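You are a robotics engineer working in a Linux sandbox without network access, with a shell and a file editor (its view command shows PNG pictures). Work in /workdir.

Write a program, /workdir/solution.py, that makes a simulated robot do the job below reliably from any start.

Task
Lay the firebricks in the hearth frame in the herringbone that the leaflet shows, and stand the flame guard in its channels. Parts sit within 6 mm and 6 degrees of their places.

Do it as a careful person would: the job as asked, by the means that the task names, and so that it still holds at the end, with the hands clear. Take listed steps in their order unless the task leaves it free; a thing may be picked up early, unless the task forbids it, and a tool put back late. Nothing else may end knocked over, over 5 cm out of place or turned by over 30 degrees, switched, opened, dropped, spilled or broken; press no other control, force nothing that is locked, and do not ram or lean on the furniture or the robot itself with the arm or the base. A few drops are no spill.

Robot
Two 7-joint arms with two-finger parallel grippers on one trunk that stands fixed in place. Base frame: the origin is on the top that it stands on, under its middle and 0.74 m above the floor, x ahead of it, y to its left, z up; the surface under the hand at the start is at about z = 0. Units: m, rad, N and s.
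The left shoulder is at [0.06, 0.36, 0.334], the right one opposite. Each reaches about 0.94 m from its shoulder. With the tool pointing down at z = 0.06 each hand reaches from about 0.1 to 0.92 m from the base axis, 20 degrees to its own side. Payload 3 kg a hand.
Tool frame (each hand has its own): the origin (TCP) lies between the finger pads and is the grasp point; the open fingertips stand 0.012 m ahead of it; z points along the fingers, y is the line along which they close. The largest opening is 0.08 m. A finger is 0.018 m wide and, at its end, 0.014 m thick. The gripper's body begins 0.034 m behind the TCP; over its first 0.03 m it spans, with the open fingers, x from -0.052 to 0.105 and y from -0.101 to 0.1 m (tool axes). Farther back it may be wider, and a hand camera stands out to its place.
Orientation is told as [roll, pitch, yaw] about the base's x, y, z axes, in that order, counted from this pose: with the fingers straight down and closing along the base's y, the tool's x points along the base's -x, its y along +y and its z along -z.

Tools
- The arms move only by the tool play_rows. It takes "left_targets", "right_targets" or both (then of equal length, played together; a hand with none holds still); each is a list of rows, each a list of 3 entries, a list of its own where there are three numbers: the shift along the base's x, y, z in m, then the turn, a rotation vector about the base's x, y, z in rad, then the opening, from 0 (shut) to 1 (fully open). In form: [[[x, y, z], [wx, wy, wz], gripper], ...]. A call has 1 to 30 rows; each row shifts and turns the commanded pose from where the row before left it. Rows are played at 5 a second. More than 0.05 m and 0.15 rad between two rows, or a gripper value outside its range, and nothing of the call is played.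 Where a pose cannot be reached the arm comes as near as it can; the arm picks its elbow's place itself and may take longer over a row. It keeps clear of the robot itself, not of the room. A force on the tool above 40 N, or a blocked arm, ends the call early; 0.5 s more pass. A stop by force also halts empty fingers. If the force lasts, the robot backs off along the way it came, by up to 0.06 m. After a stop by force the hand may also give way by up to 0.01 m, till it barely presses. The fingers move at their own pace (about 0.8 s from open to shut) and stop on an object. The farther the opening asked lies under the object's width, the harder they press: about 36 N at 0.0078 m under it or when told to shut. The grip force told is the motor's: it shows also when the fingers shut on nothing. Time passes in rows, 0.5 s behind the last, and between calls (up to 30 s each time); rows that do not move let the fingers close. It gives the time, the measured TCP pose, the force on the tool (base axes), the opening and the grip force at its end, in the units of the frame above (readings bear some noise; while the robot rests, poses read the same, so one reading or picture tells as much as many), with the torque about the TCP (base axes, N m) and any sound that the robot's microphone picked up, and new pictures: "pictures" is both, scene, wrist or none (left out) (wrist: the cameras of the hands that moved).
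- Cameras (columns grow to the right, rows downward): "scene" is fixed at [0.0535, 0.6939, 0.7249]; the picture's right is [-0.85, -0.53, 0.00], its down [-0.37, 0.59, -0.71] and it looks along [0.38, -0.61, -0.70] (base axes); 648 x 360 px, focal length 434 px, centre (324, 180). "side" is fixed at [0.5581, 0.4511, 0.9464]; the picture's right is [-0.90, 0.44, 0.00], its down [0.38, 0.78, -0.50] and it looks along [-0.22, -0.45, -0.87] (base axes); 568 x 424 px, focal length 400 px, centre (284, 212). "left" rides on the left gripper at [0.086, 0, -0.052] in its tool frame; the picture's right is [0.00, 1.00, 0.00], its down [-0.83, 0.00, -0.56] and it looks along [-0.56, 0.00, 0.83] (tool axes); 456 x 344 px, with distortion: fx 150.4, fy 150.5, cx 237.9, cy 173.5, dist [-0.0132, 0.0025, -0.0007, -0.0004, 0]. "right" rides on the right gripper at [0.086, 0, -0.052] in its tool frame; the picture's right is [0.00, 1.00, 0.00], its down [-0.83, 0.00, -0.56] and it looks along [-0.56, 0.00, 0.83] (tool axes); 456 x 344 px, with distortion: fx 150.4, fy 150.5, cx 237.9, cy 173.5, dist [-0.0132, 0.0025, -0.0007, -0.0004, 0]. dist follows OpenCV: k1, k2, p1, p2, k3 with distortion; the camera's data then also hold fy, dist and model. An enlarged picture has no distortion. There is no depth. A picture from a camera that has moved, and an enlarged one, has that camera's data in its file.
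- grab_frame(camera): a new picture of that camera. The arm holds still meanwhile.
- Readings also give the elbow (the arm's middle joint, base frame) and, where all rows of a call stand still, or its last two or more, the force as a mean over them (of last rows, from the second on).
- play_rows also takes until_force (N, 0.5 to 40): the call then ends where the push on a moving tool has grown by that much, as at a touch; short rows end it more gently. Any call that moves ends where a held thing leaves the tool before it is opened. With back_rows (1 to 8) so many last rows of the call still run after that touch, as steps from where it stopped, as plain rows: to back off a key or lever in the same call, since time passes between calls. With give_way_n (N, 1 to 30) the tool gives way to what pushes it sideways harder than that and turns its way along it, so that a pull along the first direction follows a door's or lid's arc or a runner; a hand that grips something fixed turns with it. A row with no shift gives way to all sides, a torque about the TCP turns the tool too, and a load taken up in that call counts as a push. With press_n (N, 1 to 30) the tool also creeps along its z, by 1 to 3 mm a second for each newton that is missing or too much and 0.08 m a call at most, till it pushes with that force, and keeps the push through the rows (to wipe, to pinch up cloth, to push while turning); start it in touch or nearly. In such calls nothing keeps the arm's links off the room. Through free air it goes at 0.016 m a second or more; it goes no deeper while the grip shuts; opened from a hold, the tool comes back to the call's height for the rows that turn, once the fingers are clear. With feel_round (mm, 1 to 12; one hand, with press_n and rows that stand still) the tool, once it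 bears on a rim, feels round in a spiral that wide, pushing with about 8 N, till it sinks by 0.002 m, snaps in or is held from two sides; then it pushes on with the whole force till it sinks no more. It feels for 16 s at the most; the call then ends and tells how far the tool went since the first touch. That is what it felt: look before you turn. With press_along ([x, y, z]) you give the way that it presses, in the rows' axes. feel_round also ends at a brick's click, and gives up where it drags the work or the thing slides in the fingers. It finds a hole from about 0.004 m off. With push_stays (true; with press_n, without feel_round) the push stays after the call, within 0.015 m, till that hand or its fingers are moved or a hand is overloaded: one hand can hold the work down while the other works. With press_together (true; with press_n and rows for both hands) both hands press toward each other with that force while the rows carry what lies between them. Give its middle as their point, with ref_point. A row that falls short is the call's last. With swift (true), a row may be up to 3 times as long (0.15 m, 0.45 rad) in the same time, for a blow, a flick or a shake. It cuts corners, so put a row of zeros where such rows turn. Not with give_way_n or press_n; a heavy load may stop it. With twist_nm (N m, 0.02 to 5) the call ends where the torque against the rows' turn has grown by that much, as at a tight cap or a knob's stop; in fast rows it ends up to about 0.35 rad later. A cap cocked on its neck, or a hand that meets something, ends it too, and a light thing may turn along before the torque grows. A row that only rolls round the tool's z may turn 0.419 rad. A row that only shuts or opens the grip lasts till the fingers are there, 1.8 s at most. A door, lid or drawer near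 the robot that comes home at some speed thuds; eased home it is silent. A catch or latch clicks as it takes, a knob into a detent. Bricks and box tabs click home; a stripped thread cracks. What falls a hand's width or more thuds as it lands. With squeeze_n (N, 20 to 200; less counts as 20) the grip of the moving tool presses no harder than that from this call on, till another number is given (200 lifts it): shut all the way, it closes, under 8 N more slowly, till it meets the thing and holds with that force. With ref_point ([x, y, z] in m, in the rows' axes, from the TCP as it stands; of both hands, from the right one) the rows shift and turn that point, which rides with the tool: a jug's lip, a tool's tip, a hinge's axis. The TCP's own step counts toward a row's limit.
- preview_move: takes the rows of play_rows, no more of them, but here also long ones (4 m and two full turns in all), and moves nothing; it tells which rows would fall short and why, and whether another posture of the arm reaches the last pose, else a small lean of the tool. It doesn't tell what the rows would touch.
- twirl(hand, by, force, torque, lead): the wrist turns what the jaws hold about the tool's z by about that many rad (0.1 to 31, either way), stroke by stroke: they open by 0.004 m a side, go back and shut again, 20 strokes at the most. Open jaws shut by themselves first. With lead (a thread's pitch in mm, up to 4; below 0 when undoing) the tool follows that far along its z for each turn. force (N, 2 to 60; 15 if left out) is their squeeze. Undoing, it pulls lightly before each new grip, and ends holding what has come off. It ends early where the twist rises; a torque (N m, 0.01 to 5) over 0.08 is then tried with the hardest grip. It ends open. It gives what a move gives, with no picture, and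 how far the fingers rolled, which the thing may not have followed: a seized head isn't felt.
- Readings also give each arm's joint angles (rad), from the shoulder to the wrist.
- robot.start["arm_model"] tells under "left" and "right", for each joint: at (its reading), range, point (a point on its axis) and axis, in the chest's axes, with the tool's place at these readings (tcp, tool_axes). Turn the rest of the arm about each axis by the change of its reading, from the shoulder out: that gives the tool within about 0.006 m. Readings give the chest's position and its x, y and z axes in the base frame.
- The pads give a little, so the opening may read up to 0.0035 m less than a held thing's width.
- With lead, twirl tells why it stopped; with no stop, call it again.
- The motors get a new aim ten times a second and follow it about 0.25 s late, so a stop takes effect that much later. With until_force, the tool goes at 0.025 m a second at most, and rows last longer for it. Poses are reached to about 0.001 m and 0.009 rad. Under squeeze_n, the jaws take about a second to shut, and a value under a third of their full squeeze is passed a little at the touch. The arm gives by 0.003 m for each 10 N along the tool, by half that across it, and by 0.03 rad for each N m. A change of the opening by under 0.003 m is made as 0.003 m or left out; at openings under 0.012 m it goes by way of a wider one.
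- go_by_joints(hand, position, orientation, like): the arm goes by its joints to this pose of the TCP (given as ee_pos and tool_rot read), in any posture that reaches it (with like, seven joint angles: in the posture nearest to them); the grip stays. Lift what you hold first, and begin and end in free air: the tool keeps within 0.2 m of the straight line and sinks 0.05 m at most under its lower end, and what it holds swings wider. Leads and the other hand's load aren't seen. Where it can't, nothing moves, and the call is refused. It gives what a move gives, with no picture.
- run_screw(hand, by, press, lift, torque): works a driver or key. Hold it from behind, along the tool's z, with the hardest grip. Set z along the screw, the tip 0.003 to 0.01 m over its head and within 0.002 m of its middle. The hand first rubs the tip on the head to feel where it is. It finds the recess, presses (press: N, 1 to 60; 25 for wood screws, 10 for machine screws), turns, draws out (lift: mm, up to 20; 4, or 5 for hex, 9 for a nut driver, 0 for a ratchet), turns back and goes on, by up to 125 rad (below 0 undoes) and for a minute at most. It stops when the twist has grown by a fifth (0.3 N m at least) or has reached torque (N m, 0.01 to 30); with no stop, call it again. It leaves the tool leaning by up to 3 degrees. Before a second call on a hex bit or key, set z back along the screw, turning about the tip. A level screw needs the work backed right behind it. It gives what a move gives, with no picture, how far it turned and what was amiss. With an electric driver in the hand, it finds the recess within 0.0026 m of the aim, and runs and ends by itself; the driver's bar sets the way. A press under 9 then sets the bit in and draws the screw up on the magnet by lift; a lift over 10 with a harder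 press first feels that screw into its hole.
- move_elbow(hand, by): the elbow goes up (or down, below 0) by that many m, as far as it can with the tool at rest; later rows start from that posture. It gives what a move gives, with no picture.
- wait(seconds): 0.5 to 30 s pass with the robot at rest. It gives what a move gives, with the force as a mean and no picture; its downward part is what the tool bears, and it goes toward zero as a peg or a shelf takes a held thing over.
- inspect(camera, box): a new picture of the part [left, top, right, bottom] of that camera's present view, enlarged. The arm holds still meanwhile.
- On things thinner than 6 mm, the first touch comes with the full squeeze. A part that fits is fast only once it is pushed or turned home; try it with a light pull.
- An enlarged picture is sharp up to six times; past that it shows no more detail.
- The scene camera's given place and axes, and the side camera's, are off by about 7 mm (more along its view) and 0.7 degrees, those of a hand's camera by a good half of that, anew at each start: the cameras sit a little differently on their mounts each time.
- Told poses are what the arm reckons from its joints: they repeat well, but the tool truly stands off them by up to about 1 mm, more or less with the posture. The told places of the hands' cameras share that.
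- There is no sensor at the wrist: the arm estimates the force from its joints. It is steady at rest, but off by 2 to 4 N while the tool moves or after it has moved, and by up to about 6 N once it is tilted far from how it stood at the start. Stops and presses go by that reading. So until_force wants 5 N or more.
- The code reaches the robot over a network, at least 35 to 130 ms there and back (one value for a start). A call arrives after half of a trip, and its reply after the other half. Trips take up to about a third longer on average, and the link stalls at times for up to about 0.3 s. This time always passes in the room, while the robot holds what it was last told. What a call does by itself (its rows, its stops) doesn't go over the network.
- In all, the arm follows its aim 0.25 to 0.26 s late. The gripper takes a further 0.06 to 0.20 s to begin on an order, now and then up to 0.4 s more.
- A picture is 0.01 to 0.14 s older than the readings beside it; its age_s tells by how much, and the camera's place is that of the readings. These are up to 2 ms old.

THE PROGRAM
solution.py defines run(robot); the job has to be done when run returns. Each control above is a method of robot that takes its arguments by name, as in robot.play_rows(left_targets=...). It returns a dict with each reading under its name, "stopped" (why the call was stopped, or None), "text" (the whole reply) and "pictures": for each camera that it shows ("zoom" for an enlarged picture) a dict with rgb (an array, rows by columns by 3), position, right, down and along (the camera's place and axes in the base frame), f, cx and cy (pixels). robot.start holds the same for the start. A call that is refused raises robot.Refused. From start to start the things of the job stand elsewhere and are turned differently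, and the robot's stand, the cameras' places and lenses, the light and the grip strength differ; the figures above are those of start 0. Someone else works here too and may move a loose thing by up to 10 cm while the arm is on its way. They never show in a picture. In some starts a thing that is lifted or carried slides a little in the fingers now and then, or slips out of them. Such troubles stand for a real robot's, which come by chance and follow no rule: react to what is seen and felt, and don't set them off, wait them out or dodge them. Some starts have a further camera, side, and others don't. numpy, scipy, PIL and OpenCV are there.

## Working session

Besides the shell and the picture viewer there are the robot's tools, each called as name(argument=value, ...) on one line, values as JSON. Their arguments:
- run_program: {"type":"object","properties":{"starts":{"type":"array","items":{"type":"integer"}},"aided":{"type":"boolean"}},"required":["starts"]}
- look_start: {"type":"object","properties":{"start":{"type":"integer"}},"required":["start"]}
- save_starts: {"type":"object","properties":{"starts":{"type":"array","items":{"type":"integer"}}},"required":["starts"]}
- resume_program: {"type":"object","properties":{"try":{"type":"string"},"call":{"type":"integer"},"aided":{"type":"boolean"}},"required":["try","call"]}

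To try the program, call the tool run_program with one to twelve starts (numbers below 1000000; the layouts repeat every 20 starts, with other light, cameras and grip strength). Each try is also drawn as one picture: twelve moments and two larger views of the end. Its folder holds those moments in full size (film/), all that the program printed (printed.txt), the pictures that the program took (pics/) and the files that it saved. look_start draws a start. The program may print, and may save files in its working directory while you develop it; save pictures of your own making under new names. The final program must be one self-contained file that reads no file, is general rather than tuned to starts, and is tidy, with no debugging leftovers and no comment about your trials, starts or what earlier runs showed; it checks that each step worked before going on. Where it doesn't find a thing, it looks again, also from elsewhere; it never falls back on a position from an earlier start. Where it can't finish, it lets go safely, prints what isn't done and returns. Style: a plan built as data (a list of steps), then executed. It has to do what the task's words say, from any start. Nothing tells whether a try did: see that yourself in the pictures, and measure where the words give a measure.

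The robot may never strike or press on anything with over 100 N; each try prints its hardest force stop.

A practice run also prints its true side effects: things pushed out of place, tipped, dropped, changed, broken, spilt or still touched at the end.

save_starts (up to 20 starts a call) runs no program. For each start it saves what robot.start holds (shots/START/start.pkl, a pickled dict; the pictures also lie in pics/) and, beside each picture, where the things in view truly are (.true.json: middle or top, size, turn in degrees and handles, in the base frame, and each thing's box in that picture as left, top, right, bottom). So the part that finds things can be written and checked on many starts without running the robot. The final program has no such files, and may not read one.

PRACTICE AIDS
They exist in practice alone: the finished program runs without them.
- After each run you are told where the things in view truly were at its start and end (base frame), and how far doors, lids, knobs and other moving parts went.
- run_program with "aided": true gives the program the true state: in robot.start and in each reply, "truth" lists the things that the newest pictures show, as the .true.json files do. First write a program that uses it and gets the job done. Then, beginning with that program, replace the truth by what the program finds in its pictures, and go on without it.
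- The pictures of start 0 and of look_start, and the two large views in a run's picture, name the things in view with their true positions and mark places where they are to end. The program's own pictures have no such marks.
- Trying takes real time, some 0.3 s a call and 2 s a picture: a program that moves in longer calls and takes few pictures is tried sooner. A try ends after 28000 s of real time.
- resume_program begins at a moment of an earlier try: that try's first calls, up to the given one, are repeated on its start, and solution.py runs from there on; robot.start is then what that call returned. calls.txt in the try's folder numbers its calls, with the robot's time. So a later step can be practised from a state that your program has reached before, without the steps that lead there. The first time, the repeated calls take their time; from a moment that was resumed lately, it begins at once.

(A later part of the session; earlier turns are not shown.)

run_program(starts=[109,110,111,112,113,114], aided=true)

```text
start 109: the program ran to its end; ended at 1269 s after 818 calls; force stops 0; side effects: none; picture: runs/052_start109/film.png
truly, at the start (base frame, m): hearth frame middle [0.349, 0.064, 0.015], turned -17.0 degrees; long firebrick middle [0.232, -0.391, 0.019], turned -14.0 degrees; square firebrick middle [0.434, -0.351, 0.019], turned 9.0 degrees; long firebrick middle [0.368, -0.225, 0.019], turned 34.0 degrees; square firebrick middle [0.342, -0.352, 0.019], turned -58.0 degrees; long firebrick middle [0.223, -0.308, 0.019], turned 0.0 degrees; long firebrick middle [0.203, -0.16, 0.018], turned -5.0 degrees; long firebrick middle [0.345, 0.299, 0.019], turned -90.0 degrees; long firebrick middle [0.345, 0.431, 0.019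], turned -90.0 degrees; long firebrick middle [0.207, 0.282, 0.018], turned -126.0 degrees; square firebrick middle [0.21, 0.402, 0.018], turned -40.0 degrees; square firebrick middle [0.529, 0.399, 0.019], turned 156.0 degrees; long firebrick middle [0.434, 0.506, 0.018], turned -113.0 degrees; flame guard middle [0.51, -0.265, 0.038], turned -90.0 degrees; firebrick hearth leaflet middle [0.641, 0.05, 0.133], turned -90.0 degrees; parts board middle [0.375, 0.365, 0.004], turned -90.0 degrees
truly, at the end (base frame, m): hearth frame middle [0.349, 0.064, 0.015], turned -17.0 degrees; long firebrick middle [0.378, 0.072, 0.015], turned -17.0 degrees; square firebrick middle [0.367, 0.127, 0.015], turned 73.0 degrees; long firebrick middle [0.252, 0.004, 0.015], turned -17.0 degrees; square firebrick middle [0.421, -0.044, 0.015], turned -17.0 degrees; long firebrick middle [0.315, 0.038, 0.015], turned 164.0 degrees; long firebrick middle [0.313, 0.118, 0.015], turned 73.0 degrees; long firebrick middle [0.443, 0.027, 0.015], turned -107.0 degrees; long firebrick middle [0.249, 0.082, 0.015], turned -106.0 degrees; long firebrick middle [0.439, 0.106, 0.015], turned -17.0 degrees; square firebrick middle [0.271, 0.155, 0.015], turned -106.0 degrees; square firebrick middle [0.324, -0.018, 0.015], turned 163.0 degrees; long firebrick middle [0.38, -0.006, 0.015], turned 74.0 degrees; flame guard middle [0.38, 0.165, 0.034], turned 163.0 degrees; parts board middle [0.375, 0.365, 0.004], turned -90.0 degrees
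lay brick 3: dropped
lay brick 7: dropped
lay brick 12: dropped
lay brick 12: dropped
stand the guard: dropped
The hearth is finished.

start 110: the program ran to its end; ended at 1185 s after 787 calls; force stops 0; side effects: none; picture: runs/052_start110/film.png
truly, at the start (base frame, m): hearth frame middle [0.327, -0.034, 0.015], turned -176.0 degrees; long firebrick middle [0.342, -0.417, 0.019], turned 94.0 degrees; square firebrick middle [0.434, -0.484, 0.019], turned 44.0 degrees; long firebrick middle [0.345, -0.299, 0.019], turned -90.0 degrees; square firebrick middle [0.221, -0.371, 0.019], turned -37.0 degrees; long firebrick middle [0.229, -0.501, 0.018], turned -120.0 degrees; long firebrick middle [0.205, -0.227, 0.017], turned 134.0 degrees; long firebrick middle [0.345, 0.199, 0.019], turned -90.0 degrees; long firebrick middle [0.303, 0.329, 0.019], turned 41.0 degrees; long firebrick middle [0.211, 0.206, 0.019], turned 44.0 degrees; square firebrick middle [0.546, 0.219, 0.017], turned -138.0 degrees; square firebrick middle [0.432, 0.25, 0.019], turned 83.0 degrees; long firebrick middle [0.507, 0.364, 0.019], turned 88.0 degrees; flame guard middle [0.51, -0.365, 0.038], turned -90.0 degrees; firebrick hearth leaflet middle [0.641, -0.05, 0.133], turned -90.0 degrees; parts board middle [0.375, -0.365, 0.017], turned -90.0 degrees
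truly, at the end (base frame, m): hearth frame middle [0.327, -0.034, 0.015], turned -176.0 degrees; long firebrick middle [0.426, -0.017, 0.015], turned -86.0 degrees; square firebrick middle [0.332, -0.097, 0.015], turned 95.0 degrees; long firebrick middle [0.272, 0.021, 0.015], turned -86.0 degrees; square firebrick middle [0.431, -0.091, 0.015], turned 94.0 degrees; long firebrick middle [0.301, -0.051, 0.015], turned -175.0 degrees; long firebrick middle [0.258, -0.104, 0.015], turned 5.0 degrees; long firebrick middle [0.226, -0.031, 0.015], turned -86.0 degrees; long firebrick middle [0.349, 0.002, 0.015], turned -176.0 degrees; long firebrick middle [0.379, -0.071, 0.015], turned -85.0 degrees; square firebrick middle [0.22, 0.043, 0.015], turned -175.0 degrees; square firebrick middle [0.321, 0.051, 0.015], turned 94.0 degrees; long firebrick middle [0.396, 0.055, 0.015], turned 4.0 degrees; flame guard middle [0.334, -0.139, 0.034], turned 4.0 degrees; parts board middle [0.375, -0.365, 0.017], turned -90.0 degrees
lay brick 11: dropped
lay brick 11: dropped
lay brick 12: dropped
stand the guard: dropped
The hearth is finished.

start 111: the program ran to its end; ended at 1509 s after 1047 calls; force stops 0; side effects: none; picture: runs/052_start111/film.png
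truly, at the start (base frame, m): hearth frame middle [0.343, -0.041, 0.015], turned -85.0 degrees; long firebrick middle [0.284, -0.486, 0.019], turned 40.0 degrees; square firebrick middle [0.361, -0.381, 0.019], turned -15.0 degrees; long firebrick middle [0.328, -0.273, 0.019], turned -54.0 degrees; square firebrick middle [0.46, -0.39, 0.019], turned -133.0 degrees; long firebrick middle [0.226, -0.394, 0.019], turned 1.0 degrees; long firebrick middle [0.216, -0.257, 0.019], turned -78.0 degrees; long firebrick middle [0.36, 0.192, 0.019], turned -3.0 degrees; long firebrick middle [0.387, 0.369, 0.019], turned 71.0 degrees; long firebrick middle [0.234, 0.215, 0.019], turned -52.0 degrees; square firebrick middle [0.48, 0.297, 0.019], turned -152.0 degrees; square firebrick middle [0.489, 0.382, 0.019], turned 42.0 degrees; long firebrick middle [0.257, 0.331, 0.019], turned -92.0 degrees; flame guard middle [0.51, -0.365, 0.038], turned -90.0 degrees; firebrick hearth leaflet middle [0.641, -0.05, 0.133], turned -90.0 degrees; parts board middle [0.375, -0.365, 0.017], turned -90.0 degrees
truly, at the end (base frame, m): hearth frame middle [0.343, -0.041, 0.015], turned -85.0 degrees; long firebrick middle [0.415, -0.111, 0.015], turned 95.0 degrees; square firebrick middle [0.408, -0.037, 0.015], turned 4.0 degrees; long firebrick middle [0.252, 0.027, 0.015], turned -85.0 degrees; square firebrick middle [0.4, 0.065, 0.015], turned -85.0 degrees; long firebrick middle [0.325, 0.059, 0.015], turned 4.0 degrees; long firebrick middle [0.379, 0.013, 0.015], turned 5.0 degrees; long firebrick middle [0.288, -0.095, 0.015], turned 4.0 degrees; long firebrick middle [0.341, -0.141, 0.015], turned -175.0 degrees; long firebrick middle [0.307, -0.019, 0.015], turned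 -86.0 degrees; square firebrick middle [0.259, -0.048, 0.015], turned -175.0 degrees; square firebrick middle [0.267, -0.147, 0.015], turned 7.0 degrees; long firebrick middle [0.36, -0.063, 0.015], turned -86.0 degrees; flame guard middle [0.449, -0.033, 0.034], turned -85.0 degrees; parts board middle [0.375, -0.365, 0.017], turned -90.0 degrees
lay brick 2: the left hand has lost what it held
lay brick 4: the left hand has lost what it held
lay brick 4: dropped
lay brick 5: dropped
lay brick 6: the right hand has lost what it held
lay brick 8: dropped
lay brick 10: dropped
lay brick 12: the brick is not where it was
lay brick 12: dropped
lay brick 12: dropped
stand the guard: dropped
The hearth is finished.

start 112: the program ran to its end; ended at 1227 s after 861 calls; force stops 0; side effects: none; picture: runs/052_start112/film.png
truly, at the start (base frame, m): hearth frame middle [0.351, -0.074, 0.015], turned -90.0 degrees; long firebrick middle [0.344, -0.482, 0.019], turned -90.0 degrees; square firebrick middle [0.408, -0.447, 0.019], turned 173.0 degrees; long firebrick middle [0.343, -0.35, 0.019], turned -90.0 degrees; square firebrick middle [0.405, -0.368, 0.019], turned -86.0 degrees; long firebrick middle [0.234, -0.552, 0.018], turned 68.0 degrees; long firebrick middle [0.239, -0.301, 0.019], turned 64.0 degrees; long firebrick middle [0.403, 0.208, 0.019], turned 160.0 degrees; long firebrick middle [0.324, 0.311, 0.019], turned -87.0 degrees; long firebrick middle [0.219, 0.216, 0.019], turned 74.0 degrees; square firebrick middle [0.235, 0.321, 0.019], turned -61.0 degrees; square firebrick middle [0.542, 0.192, 0.016], turned 148.0 degrees; long firebrick middle [0.464, 0.352, 0.019], turned -172.0 degrees; flame guard middle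 [0.509, -0.415, 0.038], turned -90.0 degrees; firebrick hearth leaflet middle [0.641, -0.1, 0.133], turned -90.0 degrees; parts board middle [0.357, 0.246, 0.004], turned -87.0 degrees
truly, at the end (base frame, m): hearth frame middle [0.351, -0.074, 0.015], turned -90.0 degrees; long firebrick middle [0.34, 0.027, 0.015], turned 0.0 degrees; square firebrick middle [0.266, -0.174, 0.015], turned -180.0 degrees; long firebrick middle [0.367, -0.1, 0.015], turned 90.0 degrees; square firebrick middle [0.416, -0.074, 0.015], turned -90.0 degrees; long firebrick middle [0.418, -0.149, 0.015], turned -90.0 degrees; long firebrick middle [0.391, -0.024, 0.015], turned 0.0 degrees; long firebrick middle [0.291, -0.122, 0.015], turned -179.0 degrees; long firebrick middle [0.342, -0.174, 0.015], turned -180.0 degrees; long firebrick middle [0.316, -0.047, 0.015], turned -90.0 degrees; square firebrick middle [0.416, 0.026, 0.015], turned -90.0 degrees; square firebrick middle [0.266, -0.074, 0.015], turned 90.0 degrees; long firebrick middle [0.266, 0.0, 0.015], turned 90.0 degrees; flame guard middle [0.457, -0.075, 0.034], turned 90.0 degrees
lay brick 5: the right arm fell short
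lay brick 5: the right arm finds no way
lay brick 6: dropped
lay brick 8: dropped
lay brick 12: dropped
lay brick 12: dropped
stand the guard: dropped
The hearth is finished.

start 113: the program ran to its end; ended at 1479 s after 996 calls; force stops 0; side effects: none; picture: runs/052_start113/film.png
truly, at the start (base frame, m): hearth frame middle [0.328, -0.034, 0.015], turned 178.0 degrees; long firebrick middle [0.341, -0.441, 0.019], turned -86.0 degrees; square firebrick middle [0.424, -0.419, 0.019], turned -86.0 degrees; long firebrick middle [0.331, -0.309, 0.019], turned -86.0 degrees; square firebrick middle [0.433, -0.327, 0.019], turned -38.0 degrees; long firebrick middle [0.276, -0.48, 0.019], turned 94.0 degrees; long firebrick middle [0.232, -0.282, 0.019], turned 158.0 degrees; long firebrick middle [0.538, 0.273, 0.019], turned 159.0 degrees; long firebrick middle [0.393, 0.247, 0.019], turned -9.0 degrees; long firebrick middle [0.21, 0.233, 0.018], turned -133.0 degrees; square firebrick middle [0.491, 0.171, 0.019], turned 77.0 degrees; square firebrick middle [0.379, 0.386, 0.019], turned 115.0 degrees; long firebrick middle [0.213, 0.356, 0.019], turned -157.0 degrees; flame guard middle [0.501, -0.364, 0.038], turned -86.0 degrees; parts board middle [0.366, -0.373, 0.017], turned -86.0 degrees; parts board middle [0.375, 0.265, 0.004], turned -90.0 degrees
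truly, at the end (base frame, m): hearth frame middle [0.328, -0.034, 0.015], turned 178.0 degrees; long firebrick middle [0.428, -0.029, 0.015], turned 88.0 degrees; square firebrick middle [0.231, 0.054, 0.015], turned -4.0 degrees; long firebrick middle [0.28, 0.027, 0.015], turned 88.0 degrees; square firebrick middle [0.425, -0.104, 0.015], turned -93.0 degrees; long firebrick middle [0.376, -0.077, 0.015], turned -93.0 degrees; long firebrick middle [0.354, -0.001, 0.015], turned 178.0 degrees; long firebrick middle [0.228, -0.021, 0.015], turned 88.0 degrees; long firebrick middle [0.407, 0.047, 0.015], turned -3.0 degrees; long firebrick middle [0.25, -0.096, 0.015], turned 178.0 degrees; square firebrick middle [0.331, 0.05, 0.015], turned -2.0 degrees; square firebrick middle [0.325, -0.101, 0.015], turned -93.0 degrees; long firebrick middle [0.303, -0.049, 0.015], turned 177.0 degrees; flame guard middle [0.324, -0.14, 0.034], turned -2.0 degrees; parts board middle [0.368, -0.384, 0.017], turned -88.0 degrees
lay brick 1: the left hand has lost what it held
lay brick 4: dropped
lay brick 6: dropped
lay brick 12: dropped
lay brick 12: the left hand has lost what it held
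stand the guard: dropped
stand the guard: the left hand has lost what it held
The hearth is finished.

start 114: the program ran to its end; ended at 1662 s after 1159 calls; force stops 0; side effects: none; picture: runs/052_start114/film.png
truly, at the start (base frame, m): hearth frame middle [0.396, -0.047, 0.015], turned 178.0 degrees; long firebrick middle [0.345, -0.431, 0.019], turned -90.0 degrees; square firebrick middle [0.436, -0.362, 0.019], turned 105.0 degrees; long firebrick middle [0.345, -0.299, 0.019], turned -90.0 degrees; square firebrick middle [0.444, -0.485, 0.019], turned -174.0 degrees; long firebrick middle [0.207, -0.498, 0.017], turned -62.0 degrees; long firebrick middle [0.209, -0.254, 0.018], turned 89.0 degrees; long firebrick middle [0.338, 0.185, 0.019], turned 116.0 degrees; long firebrick middle [0.312, 0.377, 0.019], turned -6.0 degrees; long firebrick middle [0.211, 0.148, 0.019], turned -81.0 degrees; square firebrick middle [0.49, 0.4, 0.015], turned -146.0 degrees; square firebrick middle [0.502, 0.284, 0.019], turned -60.0 degrees; long firebrick middle [0.212, 0.286, 0.019], turned -150.0 degrees; flame guard middle [0.51, -0.365, 0.038], turned -90.0 degrees; firebrick hearth leaflet middle [0.641, -0.05, 0.133], turned -90.0 degrees; parts board middle [0.341, 0.256, 0.004], turned -96.0 degrees
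truly, at the end (base frame, m): hearth frame middle [0.372, -0.048, 0.015], turned 178.0 degrees; long firebrick middle [0.398, -0.014, 0.015], turned -2.0 degrees; square firebrick middle [0.369, -0.113, 0.015], turned 178.0 degrees; long firebrick middle [0.324, 0.013, 0.015], turned -92.0 degrees; square firebrick middle [0.468, -0.117, 0.015], turned -1.0 degrees; long firebrick middle [0.346, -0.061, 0.015], turned -2.0 degrees; long firebrick middle [0.295, -0.111, 0.015], turned 177.0 degrees; long firebrick middle [0.451, 0.034, 0.015], turned -2.0 degrees; long firebrick middle [0.42, -0.09, 0.015], turned -92.0 degrees; long firebrick middle [0.272, -0.033, 0.015], turned 87.0 degrees; square firebrick middle [0.275, 0.041, 0.015], turned 88.0 degrees; square firebrick middle [0.376, 0.037, 0.015], turned -92.0 degrees; long firebrick middle [0.472, -0.041, 0.015], turned 88.0 degrees; flame guard middle [0.367, -0.154, 0.034], turned -3.0 degrees; parts board middle [0.376, -0.365, 0.017], turned -90.0 degrees
lay brick 2: dropped
lay brick 9: the brick is not where it was
lay brick 10: the brick is not in the fingers as it should be
lay brick 10: the brick is not in the fingers as it should be
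lay brick 10: the brick is not in the fingers as it should be
lay brick 10: the brick is not in the fingers as it should be
lay brick 10: the brick does not go into its place
lay brick 12: the right hand has lost what it held
lay brick 12: dropped
stand the guard: dropped
The hearth is finished.
```

```bash
cd /workdir && python sc.py 052; grep -v -E "is_seated|follow_hearth|swing" runs/052_start114/out.txt | grep -n -A60 "column 1, row 3\|lay ==== " | awk -F'[][]' '$2>=330 && $2<=760' | cut -c1-200 | head -120
```

```text
052_start109 OK  cells 20 max 3.2mm 1deg z0 guard [  0.4   0.  180. ] calls 818 t 1269 The hearth is finished.
052_start110 OK  cells 20 max 2.9mm 1deg z0 guard [0.8 0.  0. ] calls 787 t 1185 The hearth is finished.
052_start111 OK  cells 20 max 1.9mm 2deg z0 guard [1.3 0.  0. ] calls 1047 t 1509 The hearth is finished.
052_start112 OK  cells 20 max 2.2mm 1deg z0 guard [  1.   0. 180.] calls 861 t 1227 The hearth is finished.
052_start113 OK  cells 20 max 1.5mm 2deg z0 guard [0.3 0.  0. ] calls 996 t 1479 The hearth is finished.
052_start114 OK  cells 20 max 2.5mm 1deg z0 guard [1.3 1.  0. ] calls 1159 t 1662 The hearth is finished.
91-[336] let_in drop 2.5 miss [-0.2  0.3  0.8] [ 0.   0.3 -3. ] F[0.4, -0.9, -2.0] 9s
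92:[340] lay ==== the long brick at column 2, row 3
93-[340] choose None 2s
94-[340] choose ROUGH left cost 0.78 room 7.0 brick (210.3,-253.0,17.2 y88.2 t16.3) tool (26.0,0.0,9.7 y180.0 t0.0) aside 0.0 2s
95-[354] take True opening 0.0515 q[ 1.   0.6  0.3  2.  -0.3  0.6 -3.2] 13s
96-[365] STOP play_rows stopped in row 17 (left hand): the force on the tool changed by as much as was asked; the commanded pose now lies on the row's line, as far along as the tool got
97-[365] touch True short [ 1.1  0.2 18.7] F[-0.3, 0.6, -2.1] 2(370.6,262.4,25.9 y90.2 t0.2) m0.97/294 err[-0.4 -0.6  2.9] 0.2/-9.8 3s
98-[367] put_aside (369.7,288.3,74.9 y-89.8 t0.2) 15s
99-[397] find_guard (510.7,-366.8,37.9 y89.7 t0.4) m0.96/240 err[ 0.7 -1.8 -0.1] -0.3/0.4 waits True truth [([0.51, -0.365, 0.038], -90.0, 0, [0.008, 0.068])] 15s
100-[397] find_parts laid 7 loose 5 wall -0.648 guard (510.7,-366.8,37.9 y89.7 t0.4) m0.96/240 err[ 0.7 -1.8 -0.1] -0.3/0.4
106:[397] lay ==== the long brick at column 2, row 3
107-[397] choose right cost 0.07 room 13.1 brick (311.0,376.8,19.7 y174.2 t2.1) tool (0.0,0.0,15.0 y180.0 t0.0) aside 0 5s
108-[407] take True opening 0.0483 q[ 1.   1.2  0.5  0.9 -0.5  1.1 -1.6] 18s
109-[409] check_hold tool-in-brick (-0.8,0.7,15.6 y-179.7 t0.9) 2(311.6,378.8,52.8 y173.0 t0.3) m1.00/296 err[ 0.6  0.8 -0.2] 0.0/0.3 0s
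110-[413] check_hold tool-in-brick (-1.5,1.4,15.2 y-179.7 t1.0) 2(420.4,-90.3,42.8 y87.3 t0.6) m0.92/255 err[ 1.4 -0.3 -0.2] -0.7/-0.4 3s
111-[413] aim [ 0.  -0.5] free [-1. -1.  0.] 0s
112-[422] let_in drop 10.0 miss [-0.3 -0.2 -0.5] [-1.4 -1.6  1.5] F[0.0, -0.7, -0.4] 9s
113:[426] lay ==== the long brick at column 3, row 3
114-[426] choose left cost 2.35 room 4.2 brick (435.2,-388.4,25.3 y-88.4 t28.7) tool (15.0,0.0,17.5 y180.0 t0.0) aside 0.003 12s
115-[434] take TROUBLE the brick is not where it was
116-[434] lay TROUBLE the brick is not where it was
117-[445] find_frame (372.9,-39.6,0.8 y177.2 t0.0) m0.98/90 err[ 0.4 -0.6  0.8] -0.8/0.0 11s
118-[470] find_guard (510.2,-367.8,38.0 y89.9 t0.9) m0.96/249 err[ 0.2 -2.8  0. ] -0.1/0.9 waits True truth [([0.51, -0.365, 0.038], -90.0, 0, [0.008, 0.068])] 39s
119-[470] find_parts laid 8 loose 4 wall -0.648 guard (510.2,-367.8,38.0 y89.9 t0.9) m0.96/249 err[ 0.2 -2.8  0. ] -0.1/0.9
124:[470] lay ==== the long brick at column 3, row 3
125-[470] choose None 2s
126-[470] choose ROUGH right cost 3.60 room 3.5 brick (206.5,-497.3,16.7 y-62.0 t15.9) tool (5.5,3.0,9.8 y-151.4 t31.5) aside 0.0 8s
127-[480] take True opening 0.051 q[-0.4  0.  -0.3  2.9 -0.1  0.7 -0. ] 41s
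128-[483] STOP play_rows stopped in row 17 (right hand): the force on the tool changed by as much as was asked; the commanded pose now lies on the row's line, as far along as the tool got
129-[483] touch True short [-0.1  0.5 18.8] F[0.5, 0.0, 0.8] 2(339.9,-307.9,25.9 y-90.0 t0.2) m1.00/185 err[ 1.9 -5.9  1.9] -25.0/-12.8 6s
130-[485] put_aside (353.5,-332.2,69.3 y118.7 t31.7) 15s
131-[510] find_guard (510.8,-366.6,38.0 y89.7 t0.3) m0.98/209 err[ 0.8 -1.6 -0. ] -0.3/0.3 waits True truth [([0.51, -0.365, 0.038], -90.0, 0, [0.008, 0.068])] 12s
132-[510] find_parts laid 8 loose 4 wall -0.648 guard (510.8,-366.6,38.0 y89.7 t0.3) m0.98/209 err[ 0.8 -1.6 -0. ] -0.3/0.3
137:[510] lay ==== the long brick at column 3, row 3
138-[510] choose left cost 0.07 room 13.2 brick (341.3,-301.5,19.8 y114.0 t2.1) tool (0.0,0.0,15.0 y180.0 t0.0) aside 0 0s
139-[520] take True opening 0.0483 q[ 0.7  1.   0.6  1.4 -0.6  0.9 -2.8] 40s
140-[522] check_hold tool-in-brick (-0.3,0.4,15.7 y-179.9 t0.7) 2(340.2,-299.5,53.8 y115.3 t0.4) m1.00/314 err[ 0.2  1.5 -0.2] 0.3/0.4 0s
141-[526] check_hold tool-in-brick (-0.4,0.9,15.8 y-179.9 t0.5) 2(347.1,-63.5,42.6 y177.2 t0.6) m0.98/264 err[ 0.1  1.5 -0.4] 0.2/-0.4 0s
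142-[526] aim [ 0.4 -0.9] free [-0. -1.  0.] 0s
143-[535] let_in drop 9.0 miss [ 0.7  0.2 -0.2] [ 6.2  3.4 -0.3] F[-0.6, -1.2, -3.5] 16s
144:[539] lay ==== the square brick at column 3, row 4
145-[539] choose left cost 0.01 room 11.0 brick (369.3,239.1,20.5 y-90.1 t0.2) tool (0.0,0.0,15.0 y180.0 t0.0) aside 0 1s
146-[548] take True opening 0.0485 q[ 0.2  0.1  0.2  2.9  0.1  0.1 -1.3] 17s
147-[550] check_hold TROUBLE the brick is not in the fingers as it should be
148-[550] bring TROUBLE the brick is not in the fingers as it should be
149-[550] lay TROUBLE the brick is not in the fingers as it should be
150-[554] STOP play_rows stopped in row 21 (left hand): the force on the tool changed by as much as was asked; the commanded pose now lies on the row's line, as far along as the tool got
151-[554] touch True short [-0.1  0.1 12.4] F[1.0, 0.1, -3.4] 1(370.1,202.2,19.4 y-89.9 t0.1) m0.48/196 err[ -0.9 -24.8   0.4] 1.1/0.1 8s
152-[556] put_aside (370.2,202.0,74.2 y90.1 t0.1) 16s
153-[565] find_frame (372.5,-39.6,0.6 y177.2 t0.0) m0.97/89 err[ 0.1 -0.6  0.6] -0.8/0.0 16s
154-[590] find_guard (510.7,-366.9,37.8 y89.7 t0.3) m0.96/239 err[ 0.7 -1.9 -0.2] -0.3/0.3 waits True truth [([0.51, -0.365, 0.038], -90.0, 0, [0.008, 0.068])] 13s
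155-[590] find_parts laid 9 loose 3 wall -0.648 guard (510.7,-366.9,37.8 y89.7 t0.3) m0.96/239 err[ 0.7 -1.9 -0.2] -0.3/0.3
159:[590] lay ==== the square brick at column 3, row 4
160-[590] choose left cost 0.04 room 14.6 brick (370.2,202.5,20.3 y-90.2 t1.1) tool (0.0,0.0,15.0 y180.0 t0.0) aside 0 1s
161-[599] take True opening 0.0483 q[ 0.1  0.1  0.3  2.9  0.   0.1 -1.2] 30s
162-[601] check_hold TROUBLE the brick is not in the fingers as it should be
163-[601] bring TROUBLE the brick is not in the fingers as it should be
164-[601] lay TROUBLE the brick is not in the fingers as it should be
165-[605] STOP play_rows stopped in row 19 (left hand): the force on the tool changed by as much as was asked; the commanded pose now lies on the row's line, as far along as the tool got
166-[605] touch True short [-0.4 -0.3 12.7] F[0.1, -0.1, -3.3] 1(369.6,351.6,19.8 y-90.0 t0.2) m0.48/194 err[ -0.4 -23.4  -1.2] 1.0/-1.8 5s
167-[607] put_aside (369.8,351.7,74.1 y89.9 t0.1) 11s
168-[616] find_frame (372.6,-40.1,0.3 y177.2 t0.0) m0.98/87 err[ 0.2 -1.   0.3] -0.8/0.0 15s
169-[641] find_guard (510.4,-367.3,37.9 y89.7 t0.7) m0.95/246 err[ 0.4 -2.3 -0.1] -0.3/0.7 waits True truth [([0.51, -0.365, 0.038], -90.0, 0, [0.008, 0.068])] 12s
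170-[641] find_parts laid 9 loose 3 wall -0.648 guard (510.4,-367.3,37.9 y89.7 t0.7) m0.95/246 err[ 0.4 -2.3 -0.1] -0.3/0.7
174:[641] lay ==== the square brick at column 3, row 4
175-[641] choose left cost 0.34 room 14.1 brick (368.9,400.7,19.6 y89.0 t1.0) tool (0.0,0.0,15.0 y180.0 t0.0) aside -0.003 4s
176-[650] take True opening 0.0488 q[-0.3  0.   0.2  3.  -0.1  0.1  1.5] 27s
177-[652] check_hold TROUBLE the brick is not in the fingers as it should be
178-[652] bring TROUBLE the brick is not in the fingers as it should be
179-[652] lay TROUBLE the brick is not in the fingers as it should be
180-[656] STOP play_rows stopped in row 20 (left hand): the force on the tool changed by as much as was asked; the commanded pose now lies on the row's line, as far along as the tool got
181-[656] touch True short [ 0.7 -0.2 12.2] F[-0.2, -0.6, -2.6] 1(369.9,261.4,19.3 y90.1 t0.3) m0.51/195 err[ 0.9 25.4  0.3] 2.1/0.3 6s
182-[658] put_aside (369.3,261.2,74.0 y-90.0 t0.3) 12s
183-[668] find_frame (372.5,-39.8,0.3 y177.2 t0.0) m0.98/88 err[ 0.  -0.7  0.3] -0.8/0.0 18s
184-[693] find_guard (510.9,-366.9,37.9 y89.6 t0.0) m0.94/209 err[ 0.9 -1.9 -0.1] -0.4/0.0 waits True truth [([0.51, -0.365, 0.038], -90.0, 0, [0.008, 0.068])] 11s
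185-[693] find_parts laid 9 loose 3 wall -0.648 guard (510.9,-366.9,37.9 y89.6 t0.0) m0.94/209 err[ 0.9 -1.9 -0.1] -0.4/0.0
189:[693] lay ==== the square brick at column 3, row 4
190-[693] choose left cost 0.07 room 14.1 brick (368.3,211.1,20.6 y-90.6 t2.1) tool (0.0,0.0,15.0 y180.0 t0.0) aside 0 1s
191-[702] take True opening 0.0485 q[ 0.1  0.1  0.3  2.9  0.   0.1 -1.2] 23s
192-[704] check_hold TROUBLE the brick is not in the fingers as it should be
193-[704] bring TROUBLE the brick is not in the fingers as it should be
194-[704] lay TROUBLE the brick is not in the fingers as it should be
195-[708] STOP play_rows stopped in row 21 (left hand): the force on the tool changed by as much as was asked; the commanded pose now lies on the row's line, as far along as the tool got
196-[708] touch True short [ 0.2 -0.3 12.1] F[0.8, 0.0, -1.4] 1(370.1,351.1,19.3 y-89.9 t0.4) m0.49/194 err[  0.1 -22.9   0.3] 1.1/0.4 6s
197-[710] put_aside (369.6,350.7,74.1 y90.1 t0.4) 12s
198-[719] find_frame (372.4,-40.1,0.3 y177.2 t0.0) m0.97/87 err[-0.  -1.1  0.3] -0.8/0.0 11s
199-[744] find_guard (510.9,-366.9,37.8 y89.7 t0.4) m0.95/239 err[ 0.9 -1.9 -0.2] -0.3/0.4 waits True truth [([0.51, -0.365, 0.038], -90.0, 0, [0.008, 0.068])] 11s
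200-[744] find_parts laid 9 loose 3 wall -0.648 guard (510.9,-366.9,37.8 y89.7 t0.4) m0.95/239 err[ 0.9 -1.9 -0.2] -0.3/0.4
204:[744] lay ==== the square brick at column 3, row 4
205-[744] choose right cost 0.02 room 15.0 brick (369.1,348.5,20.3 y89.8 t0.5) tool (0.0,0.0,15.0 y180.0 t0.0) aside 0 2s
206-[754] take True opening 0.0483 q[ 0.9  1.2  0.5  1.  -0.5  1.1 -0.2] 33s
207-[756] check_hold tool-in-brick (-0.5,1.1,14.9 y179.6 t0.4) 1(372.9,348.6,53.0 y89.8 t1.0) m0.81/290 err[  0.9 -24.4  -1. ] -0.2/1.0 7s
208-[760] check_hold tool-in-brick (-0.3,1.2,15.7 y179.8 t1.0) 1(369.0,-114.3,42.8 y86.8 t1.2) m0.81/201 err[ -0.  -25.3  -1.2] -0.2/0.2 6s
209-[760] aim [ 0.  -0.5] free [-1.  -0.9  0. ] 0s
```

```bash
cd /workdir && grep -B12 -A14 "fell short" runs/052_start112/out.txt | grep -v -E "is_seated|follow_hearth" | cut -c1-220 | head -60
```

```text
[167] take True opening 0.0482 q[-0.2  0.1 -0.1  2.7 -0.   0.5 -0.1] 25s
[169] check_hold tool-in-brick (3.6,0.9,15.6 y179.9 t11.2) 1(406.4,-449.6,53.3 y-7.0 t0.3) m1.00/266 err[-0.6 -0.6 -0.7] 0.0/0.3 0s
[173] check_hold tool-in-brick (4.4,0.8,15.4 y179.8 t12.5) 1(267.7,-173.8,43.1 y0.2 t1.4) m0.98/215 err[-0.3 -0.8  0.1] 0.2/1.4 0s
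[173] aim [ 1.2 -0.8] free [ 0. -1. -0.] 0s
[182] let_in drop 11.0 miss [-0.1 -0.  -0.5] [-1.5 -4.4 -1.7] F[1.5, -0.2, 0.9] 11s
[186] lay ==== the long brick at column 5, row 2
[186] choose right cost 0.01 room 10.8 brick (325.5,311.8,20.2 y92.2 t0.2) tool (0.0,0.0,15.0 y180.0 t0.0) aside 0 2s
[195] take True opening 0.0484 q[ 0.8  0.9  0.5  1.4 -0.5  0.9 -0.2] 12s
[197] check_hold tool-in-brick (0.0,-0.9,15.6 y179.8 t0.6) 2(322.9,309.7,53.6 y92.4 t0.3) m1.00/289 err[-1.1 -1.3 -0.4] 0.4/0.3 0s
[201] bring TROUBLE the right arm fell short
[201] lay TROUBLE the right arm fell short
[207] find_frame (341.7,-75.1,-0.4 y-90.0 t0.0) m0.94/122 err[-0.3 -1.1 -0.4] 0.0/0.0 5s
[224] swing True right -> [-0.1 -0.7  0.1  2.4  0.   1.4 -0. ] off 0.008 1s
[232] find_guard (508.5,-415.1,37.8 y90.6 t0.4) m0.98/225 err[-0.5 -0.1 -0.2] 0.6/0.4 waits True truth [([0.509, -0.415, 0.038], -90.0, 0, [0.008, 0.068])] 14s
[232] find_parts laid 4 loose 8 wall -0.700 guard (508.5,-415.1,37.8 y90.6 t0.4) m0.98/225 err[-0.5 -0.1 -0.2] 0.6/0.4
      (342.8,-350.5,19.3 y90.3 t2.6) 2 m0.97
      (343.9,-481.8,19.2 y90.7 t3.4) 2 m1.00
      (238.5,-302.0,18.9 y63.5 t0.4) 2 m0.97
      (233.9,-552.7,18.1 y68.3 t7.3) 2 m0.98
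      (405.7,-368.8,18.6 y3.4 t2.1) 1 m0.98
```

```bash
cd /workdir && grep -A6 "find_parts" runs/052_start114/out.txt | grep -v -E "choose|lay =|find_guard" | cut -c1-150 | sed -n 1,120p; grep -v -E "is_seated|follow_hearth|swing" runs/052_start114/out.txt | awk -F'[][]' '$2>=756 && $2<=900' | cut -c1-200
```

```text
[64] find_parts laid 0 loose 12 wall -0.648 guard (510.2,-367.7,37.9 y89.8 t0.6) m0.97/248 err[ 0.2 -2.7 -0.1] -0.2/0.6
      (346.2,-299.1,19.3 y89.4 t1.0) 2 m0.99
      (345.1,-430.8,20.0 y89.5 t1.0) 2 m1.00
      (206.4,-497.5,16.2 y118.1 t15.8) 2 m1.00
      (436.6,-362.4,19.1 y14.2 t1.4) 1 m1.00
      (210.0,-253.2,17.3 y88.1 t16.4) 2 m0.97
      (443.6,-485.5,18.7 y5.9 t0.5) 1 m1.00
--
[150] find_parts laid 1 loose 11 wall -0.648 guard (510.8,-366.9,37.9 y89.7 t0.1) m0.97/210 err[ 0.8 -1.9 -0.1] -0.3/0.1
      (346.6,-299.6,19.8 y89.5 t1.6) 2 m1.00
      (345.5,-430.8,19.1 y89.8 t1.5) 2 m1.00
      (206.6,-497.4,16.6 y117.9 t15.5) 2 m1.00
      (210.3,-253.0,17.2 y88.2 t16.3) 2 m0.95
      (434.2,-389.3,27.5 y-89.3 t44.5) 2 m0.86
      (211.8,146.7,18.5 y99.8 t0.5) 2 m1.00
--
[397] find_parts laid 7 loose 5 wall -0.648 guard (510.7,-366.8,37.9 y89.7 t0.4) m0.96/240 err[ 0.7 -1.8 -0.1] -0.3/0.4
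      (206.6,-497.2,16.6 y117.9 t15.6) 2 m1.00
      (435.2,-388.4,25.3 y-88.4 t28.7) 2 m0.80
      (311.0,376.8,19.7 y174.2 t2.1) 2 m0.92
      (368.8,288.5,20.8 y2.2 t5.2) 1 m0.97
      (369.5,239.4,20.4 y0.9 t4.2) 1 m1.00 54s
--
[470] find_parts laid 8 loose 4 wall -0.648 guard (510.2,-367.8,38.0 y89.9 t0.9) m0.96/249 err[ 0.2 -2.8  0. ] -0.1/0.9
      (206.5,-497.3,16.7 y118.0 t15.9) 2 m1.00
      (435.0,-385.7,22.3 y93.2 t3.9) 2 m0.68
      (368.8,288.4,19.4 y-180.0 t4.1) 1 m0.92
      (368.9,239.1,20.1 y0.9 t3.1) 1 m0.93 78s
--
[510] find_parts laid 8 loose 4 wall -0.648 guard (510.8,-366.6,38.0 y89.7 t0.3) m0.98/209 err[ 0.8 -1.6 -0. ] -0.3/0.3
      (341.3,-301.5,19.8 y114.0 t2.1) 2 m0.99
      (436.3,-389.7,22.3 y92.5 t2.4) 2 m0.81
      (368.2,286.7,22.2 y2.0 t17.4) 1 m0.96
      (369.3,239.1,20.5 y-0.1 t0.2) 1 m1.00 52s
--
[590] find_parts laid 9 loose 3 wall -0.648 guard (510.7,-366.9,37.8 y89.7 t0.3) m0.96/239 err[ 0.7 -1.9 -0.2] -0.3/0.3
      (435.3,-388.9,23.0 y-88.3 t26.9) 2 m0.78
      (370.4,252.4,20.4 y177.7 t9.5) 1 m0.86
      (370.2,202.5,20.3 y-0.2 t1.1) 1 m0.99 55s
[599] take True opening 0.0483 q[ 0.1  0.1  0.3  2.9  0.   0.1 -1.2] 30s
--
[641] find_parts laid 9 loose 3 wall -0.648 guard (510.4,-367.3,37.9 y89.7 t0.7) m0.95/246 err[ 0.4 -2.3 -0.1] -0.3/0.7
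      (435.5,-386.9,22.3 y92.9 t3.2) 2 m0.72
      (368.9,400.7,19.6 y-1.0 t1.0) 1 m1.00
      (368.1,350.0,20.0 y179.7 t21.4) 1 m0.94 48s
[650] take True opening 0.0488 q[-0.3  0.   0.2  3.  -0.1  0.1  1.5] 27s
--
[693] find_parts laid 9 loose 3 wall -0.648 guard (510.9,-366.9,37.9 y89.6 t0.0) m0.94/209 err[ 0.9 -1.9 -0.1] -0.4/0.0
      (434.4,-388.9,26.1 y-90.1 t47.7) 2 m0.86
      (369.4,261.2,20.7 y175.1 t16.4) 1 m0.94
      (368.3,211.1,20.6 y-0.6 t2.1) 1 m1.00 46s
[702] take True opening 0.0485 q[ 0.1  0.1  0.3  2.9  0.   0.1 -1.2] 23s
--
[744] find_parts laid 9 loose 3 wall -0.648 guard (510.9,-366.9,37.8 y89.7 t0.4) m0.95/239 err[ 0.9 -1.9 -0.2] -0.3/0.4
      (435.5,-388.7,24.9 y-89.1 t46.4) 2 m0.81
      (369.3,399.0,20.3 y-0.7 t1.4) 1 m0.99
      (369.1,348.5,20.3 y-0.2 t0.5) 1 m0.75 40s
[745] swing True left -> [-0.1 -0.7  0.1  2.4  0.   1.4 -0. ] off 0.015 13s
--
[843] find_parts laid 9 loose 3 wall -0.648 guard (510.4,-367.6,37.9 y89.8 t1.0) m0.94/248 err[ 0.4 -2.6 -0.1] -0.2/1.0
      (370.8,-253.2,19.5 y89.9 t1.6) 2 m0.97
      (436.0,-361.9,19.4 y13.5 t0.1) 1 m0.99
      (432.9,-411.3,29.4 y14.2 t31.4) 1 m0.95 46s
[844] swing True left -> [-0.1 -0.7  0.1  2.4  0.   1.4 -0. ] off 0.008 12s
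--
[961] find_parts laid 11 loose 1 wall -0.648 guard (510.7,-366.3,38.0 y89.6 t0.3) m0.96/209 err[ 0.7 -1.3  0. ] -0.4/0.3
      (450.4,-270.7,19.3 y50.7 t1.2) 1 m1.00 42s
[971] take True opening 0.048 q[ 0.7  1.   0.5  1.3 -0.5  0.9 -2.5] 23s
[973] check_hold tool-in-brick (-0.3,0.3,15.7 y179.8 t1.0) 1(449.8,-268.1,53.4 y142.6 t0.2) m1.00/290 err[-0.2  0.9 -0.6] 0.6/0.2 0s
[977] DROP at (462.6,-155.4,59.6 y-122.4 t0.5) clay
--
[1012] find_parts laid 11 loose 1 wall -0.648 guard (510.9,-366.5,37.8 y89.7 t0.2) m0.97/240 err[ 0.9 -1.5 -0.2] -0.3/0.2
      (459.0,-186.1,24.7 y-33.3 t35.8) 1 m0.99 40s
[1021] take True opening 0.048 q[ 0.7  0.8  0.4  1.5 -0.7  1.1 -0.7] 22s
[1023] check_hold tool-in-brick (-16.1,1.5,16.3 y179.8 t22.4) 1(454.9,-183.4,58.7 y-122.8 t43.0) m0.98/282 err[-1.1  0.6 -0.3] 0.2/-0.0 0s
[1027] check_hold tool-in-brick (-16.0,0.8,16.0 y179.8 t22.4) 1(468.8,-119.7,42.5 y-92.8 t0.5) m0.99/183 err[-1.2  0.3  0.5] 0.2/0.5 0s
--
[1106] find_parts laid 12 loose 0 wall -0.648 guard (494.6,-341.2,35.6 y101.0 t1.8) m0.93/393 err[ 1.6 -3.2 -2.4] 1.0/1.8
 157s
[1111] measure_guard (493.5,-338.2,37.0 y-80.0 t0.4) m0.99/340 err[ 0.5 -0.2 -1. ] -0.0/0.4 waits False 0s
[1121] grasp right 0.003 (493.9,-338.3,56.1 y-80.1 t0.3) F[-1.5, 0.1, 0.2] 2s
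[1122] take right 0.003 (494.2,-338.3,86.4 y99.9 t0.2) m0.99/340 err[ 0.2 -1.3 -0.6] -0.1/0.2 q[-0.1  0.1  0.1  2.6 -0.   0.4 -1.7] 26s
[1126] follow_hearth (373.3,-38.9,-1.6 y177.2 t0.3) m0.00/0 err[ 0.8  0.2 -1.5] -0.8/0.3 1s
[1131] STOP play_rows stopped in row 13 (right hand): the force on the tool changed by as much as was asked; the commanded pose now lies on the row's 
[756] check_hold tool-in-brick (-0.5,1.1,14.9 y179.6 t0.4) 1(372.9,348.6,53.0 y89.8 t1.0) m0.81/290 err[  0.9 -24.4  -1. ] -0.2/1.0 7s
[760] check_hold tool-in-brick (-0.3,1.2,15.7 y179.8 t1.0) 1(369.0,-114.3,42.8 y86.8 t1.2) m0.81/201 err[ -0.  -25.3  -1.2] -0.2/0.2 6s
[760] aim [ 0.  -0.5] free [-1.  -0.9  0. ] 0s
[764] STOP play_rows stopped in row 5 (right hand): the force on the tool changed by as much as was asked; the commanded pose now lies on the row's line, as far along as the tool got
[764] let_in TROUBLE the right hand was stopped in row 5 (right hand): the force on the tool changed by as much as was asked; the commanded pose now lies on the row's line, as far along as the tool go
[767] check_hold tool-in-brick (-0.2,1.4,15.1 y179.9 t0.9) 1(366.3,-116.8,42.1 y86.9 t0.3) m0.84/214 err[  0.3 -24.8  -1.9] -0.1/-1.7 7s
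[767] aim [ 0.4 -0.5] free [-1.  -0.9  0. ] 0s
[771] STOP play_rows stopped in row 4 (right hand): the force on the tool changed by as much as was asked; the commanded pose now lies on the row's line, as far along as the tool got
[771] let_in TROUBLE the right hand was stopped in row 4 (right hand): the force on the tool changed by as much as was asked; the commanded pose now lies on the row's line, as far along as the tool go
[774] check_hold tool-in-brick (-0.4,1.0,15.3 y-179.9 t1.1) 1(365.8,-116.7,41.7 y86.7 t0.1) m0.80/206 err[ -0.2 -24.7  -2.3] -0.3/-1.9 9s
[774] aim [ 1.4 -0.5] free [-1.  -0.9  0. ] 0s
[778] STOP play_rows stopped in row 6 (right hand): the force on the tool changed by as much as was asked; the commanded pose now lies on the row's line, as far along as the tool got
[778] let_in TROUBLE the right hand was stopped in row 6 (right hand): the force on the tool changed by as much as was asked; the commanded pose now lies on the row's line, as far along as the tool go
[781] check_hold tool-in-brick (-0.1,1.3,14.7 y-179.8 t0.7) 1(364.7,-116.5,43.0 y87.3 t1.3) m0.81/211 err[  0.7 -25.5  -2. ] -0.7/-0.7 7s
[781] aim [ 1.7 -0.5] free [-1.  -0.9  0. ] 0s
[785] STOP play_rows stopped in row 5 (right hand): the force on the tool changed by as much as was asked; the commanded pose now lies on the row's line, as far along as the tool got
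[785] let_in TROUBLE the right hand was stopped in row 5 (right hand): the force on the tool changed by as much as was asked; the commanded pose now lies on the row's line, as far along as the tool go
[788] check_hold tool-in-brick (-0.3,1.1,15.2 y-179.8 t0.9) 1(364.2,-116.2,41.9 y86.9 t0.7) m0.80/209 err[  0.2 -25.2  -1.1] -1.1/-0.3 7s
[788] aim [ 1.8 -0.5] free [-1.  -0.9  0. ] 0s
[792] STOP play_rows stopped in row 4 (right hand): the force on the tool changed by as much as was asked; the commanded pose now lies on the row's line, as far along as the tool got
[792] let_in TROUBLE the right hand was stopped in row 4 (right hand): the force on the tool changed by as much as was asked; the commanded pose now lies on the row's line, as far along as the tool go
[795] check_hold tool-in-brick (0.0,1.3,14.8 y-179.8 t0.8) 1(364.3,-116.5,42.1 y87.2 t0.2) m0.80/208 err[  0.3 -25.5  -1.9] -0.8/-1.8 8s
[795] aim [ 1.9 -0.5] free [-1.  -0.9  0. ] 0s
[799] STOP play_rows stopped in row 4 (right hand): the force on the tool changed by as much as was asked; the commanded pose now lies on the row's line, as far along as the tool got
[799] let_in TROUBLE the right hand was stopped in row 4 (right hand): the force on the tool changed by as much as was asked; the commanded pose now lies on the row's line, as far along as the tool go
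[802] check_hold tool-in-brick (-0.1,1.2,15.1 y-179.7 t0.7) 1(364.0,-116.3,42.2 y87.2 t0.2) m0.81/208 err[ -0.  -25.3  -1.8] -0.8/-0.8 5s
[802] aim [ 1.9 -0.5] free [-1.  -0.9  0. ] 0s
[804] STOP play_rows stopped in row 6 (right hand): the force on the tool changed by as much as was asked; the commanded pose now lies on the row's line, as far along as the tool got
[804] let_in TROUBLE the right hand was stopped in row 6 (right hand): the force on the tool changed by as much as was asked; the commanded pose now lies on the row's line, as far along as the tool go
[805] bring TROUBLE the brick does not go into its place
[805] lay TROUBLE the brick does not go into its place
[809] STOP play_rows stopped in row 20 (right hand): the force on the tool changed by as much as was asked; the commanded pose now lies on the row's line, as far along as the tool got
[809] touch True short [ 0.3  0.1 12.4] F[-0.5, -1.5, -2.1] 1(370.4,-278.0,19.5 y89.7 t0.2) m0.81/208 err[  1.4 -25.   -1.5] -1.3/-1.8 6s
[811] put_aside (369.5,-277.4,73.7 y-89.8 t0.8) 15s
[816] find_frame (372.3,-39.7,0.4 y177.2 t0.0) m0.99/88 err[-0.1 -0.7  0.4] -0.8/0.0 8s
[843] find_guard (510.4,-367.6,37.9 y89.8 t1.0) m0.94/248 err[ 0.4 -2.6 -0.1] -0.2/1.0 waits True truth [([0.51, -0.365, 0.038], -90.0, 0, [0.008, 0.068])] 13s
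[843] find_parts laid 9 loose 3 wall -0.648 guard (510.4,-367.6,37.9 y89.8 t1.0) m0.94/248 err[ 0.4 -2.6 -0.1] -0.2/1.0
[843] lay ==== the square brick at column 3, row 4
[843] choose right cost 0.75 room 3.0 brick (436.0,-361.9,19.4 y-76.5 t0.1) tool (0.0,0.0,17.5 y180.0 t0.0) aside 0 2s
[853] take True opening 0.0478 q[-0.3  0.1  0.3  2.8 -0.2  0.2  1.5] 24s
[855] check_hold tool-in-brick (-0.3,-0.2,17.1 y-179.6 t0.5) 1(436.2,-361.6,54.0 y-75.9 t0.4) m0.96/250 err[ 0.2 -0.6 -0. ] 0.1/0.4 0s
[859] check_hold tool-in-brick (-0.4,0.1,17.9 y-179.4 t0.7) 1(370.3,-115.5,41.8 y-3.3 t1.5) m1.00/208 err[ 0.3 -0.5 -1.2] -0.3/0.5 0s
[859] aim [ 0.  -0.7] free [-1. -1. -0.] 0s
[868] let_in drop 7.0 miss [ 0.5  0.6 -0.4] [-0.3  5.  -2.4] F[-0.3, -1.6, -0.4] 15s
[872] lay ==== the long brick at column 4, row 4
[872] choose left cost 0.05 room 13.3 brick (370.8,-253.2,19.5 y-90.1 t1.6) tool (0.0,0.0,15.0 y180.0 t0.0) aside 0 1s
[885] take True opening 0.0483 q[ 0.7  0.8  0.5  1.6 -0.5  0.8 -0.2] 19s
[887] check_hold tool-in-brick (-0.3,0.7,14.9 y179.9 t0.2) 2(367.6,-251.9,54.1 y-88.7 t0.3) m0.96/311 err[-0.4  0.1  0.1] 0.3/0.3 0s
[891] check_hold tool-in-brick (0.5,0.2,14.7 y179.6 t0.9) 2(293.4,-110.7,43.3 y-2.8 t0.8) m0.97/255 err[-0.6  0.3  0.3] 1.2/-0.2 0s
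[891] aim [ 0.3 -0.6] free [-1. -1.  0.] 0s
[900] let_in drop 10.0 miss [ 0.5 -0.1 -0.2] [-2.4  4.1 -0.2] F[0.8, -1.3, -1.4] 15s
```

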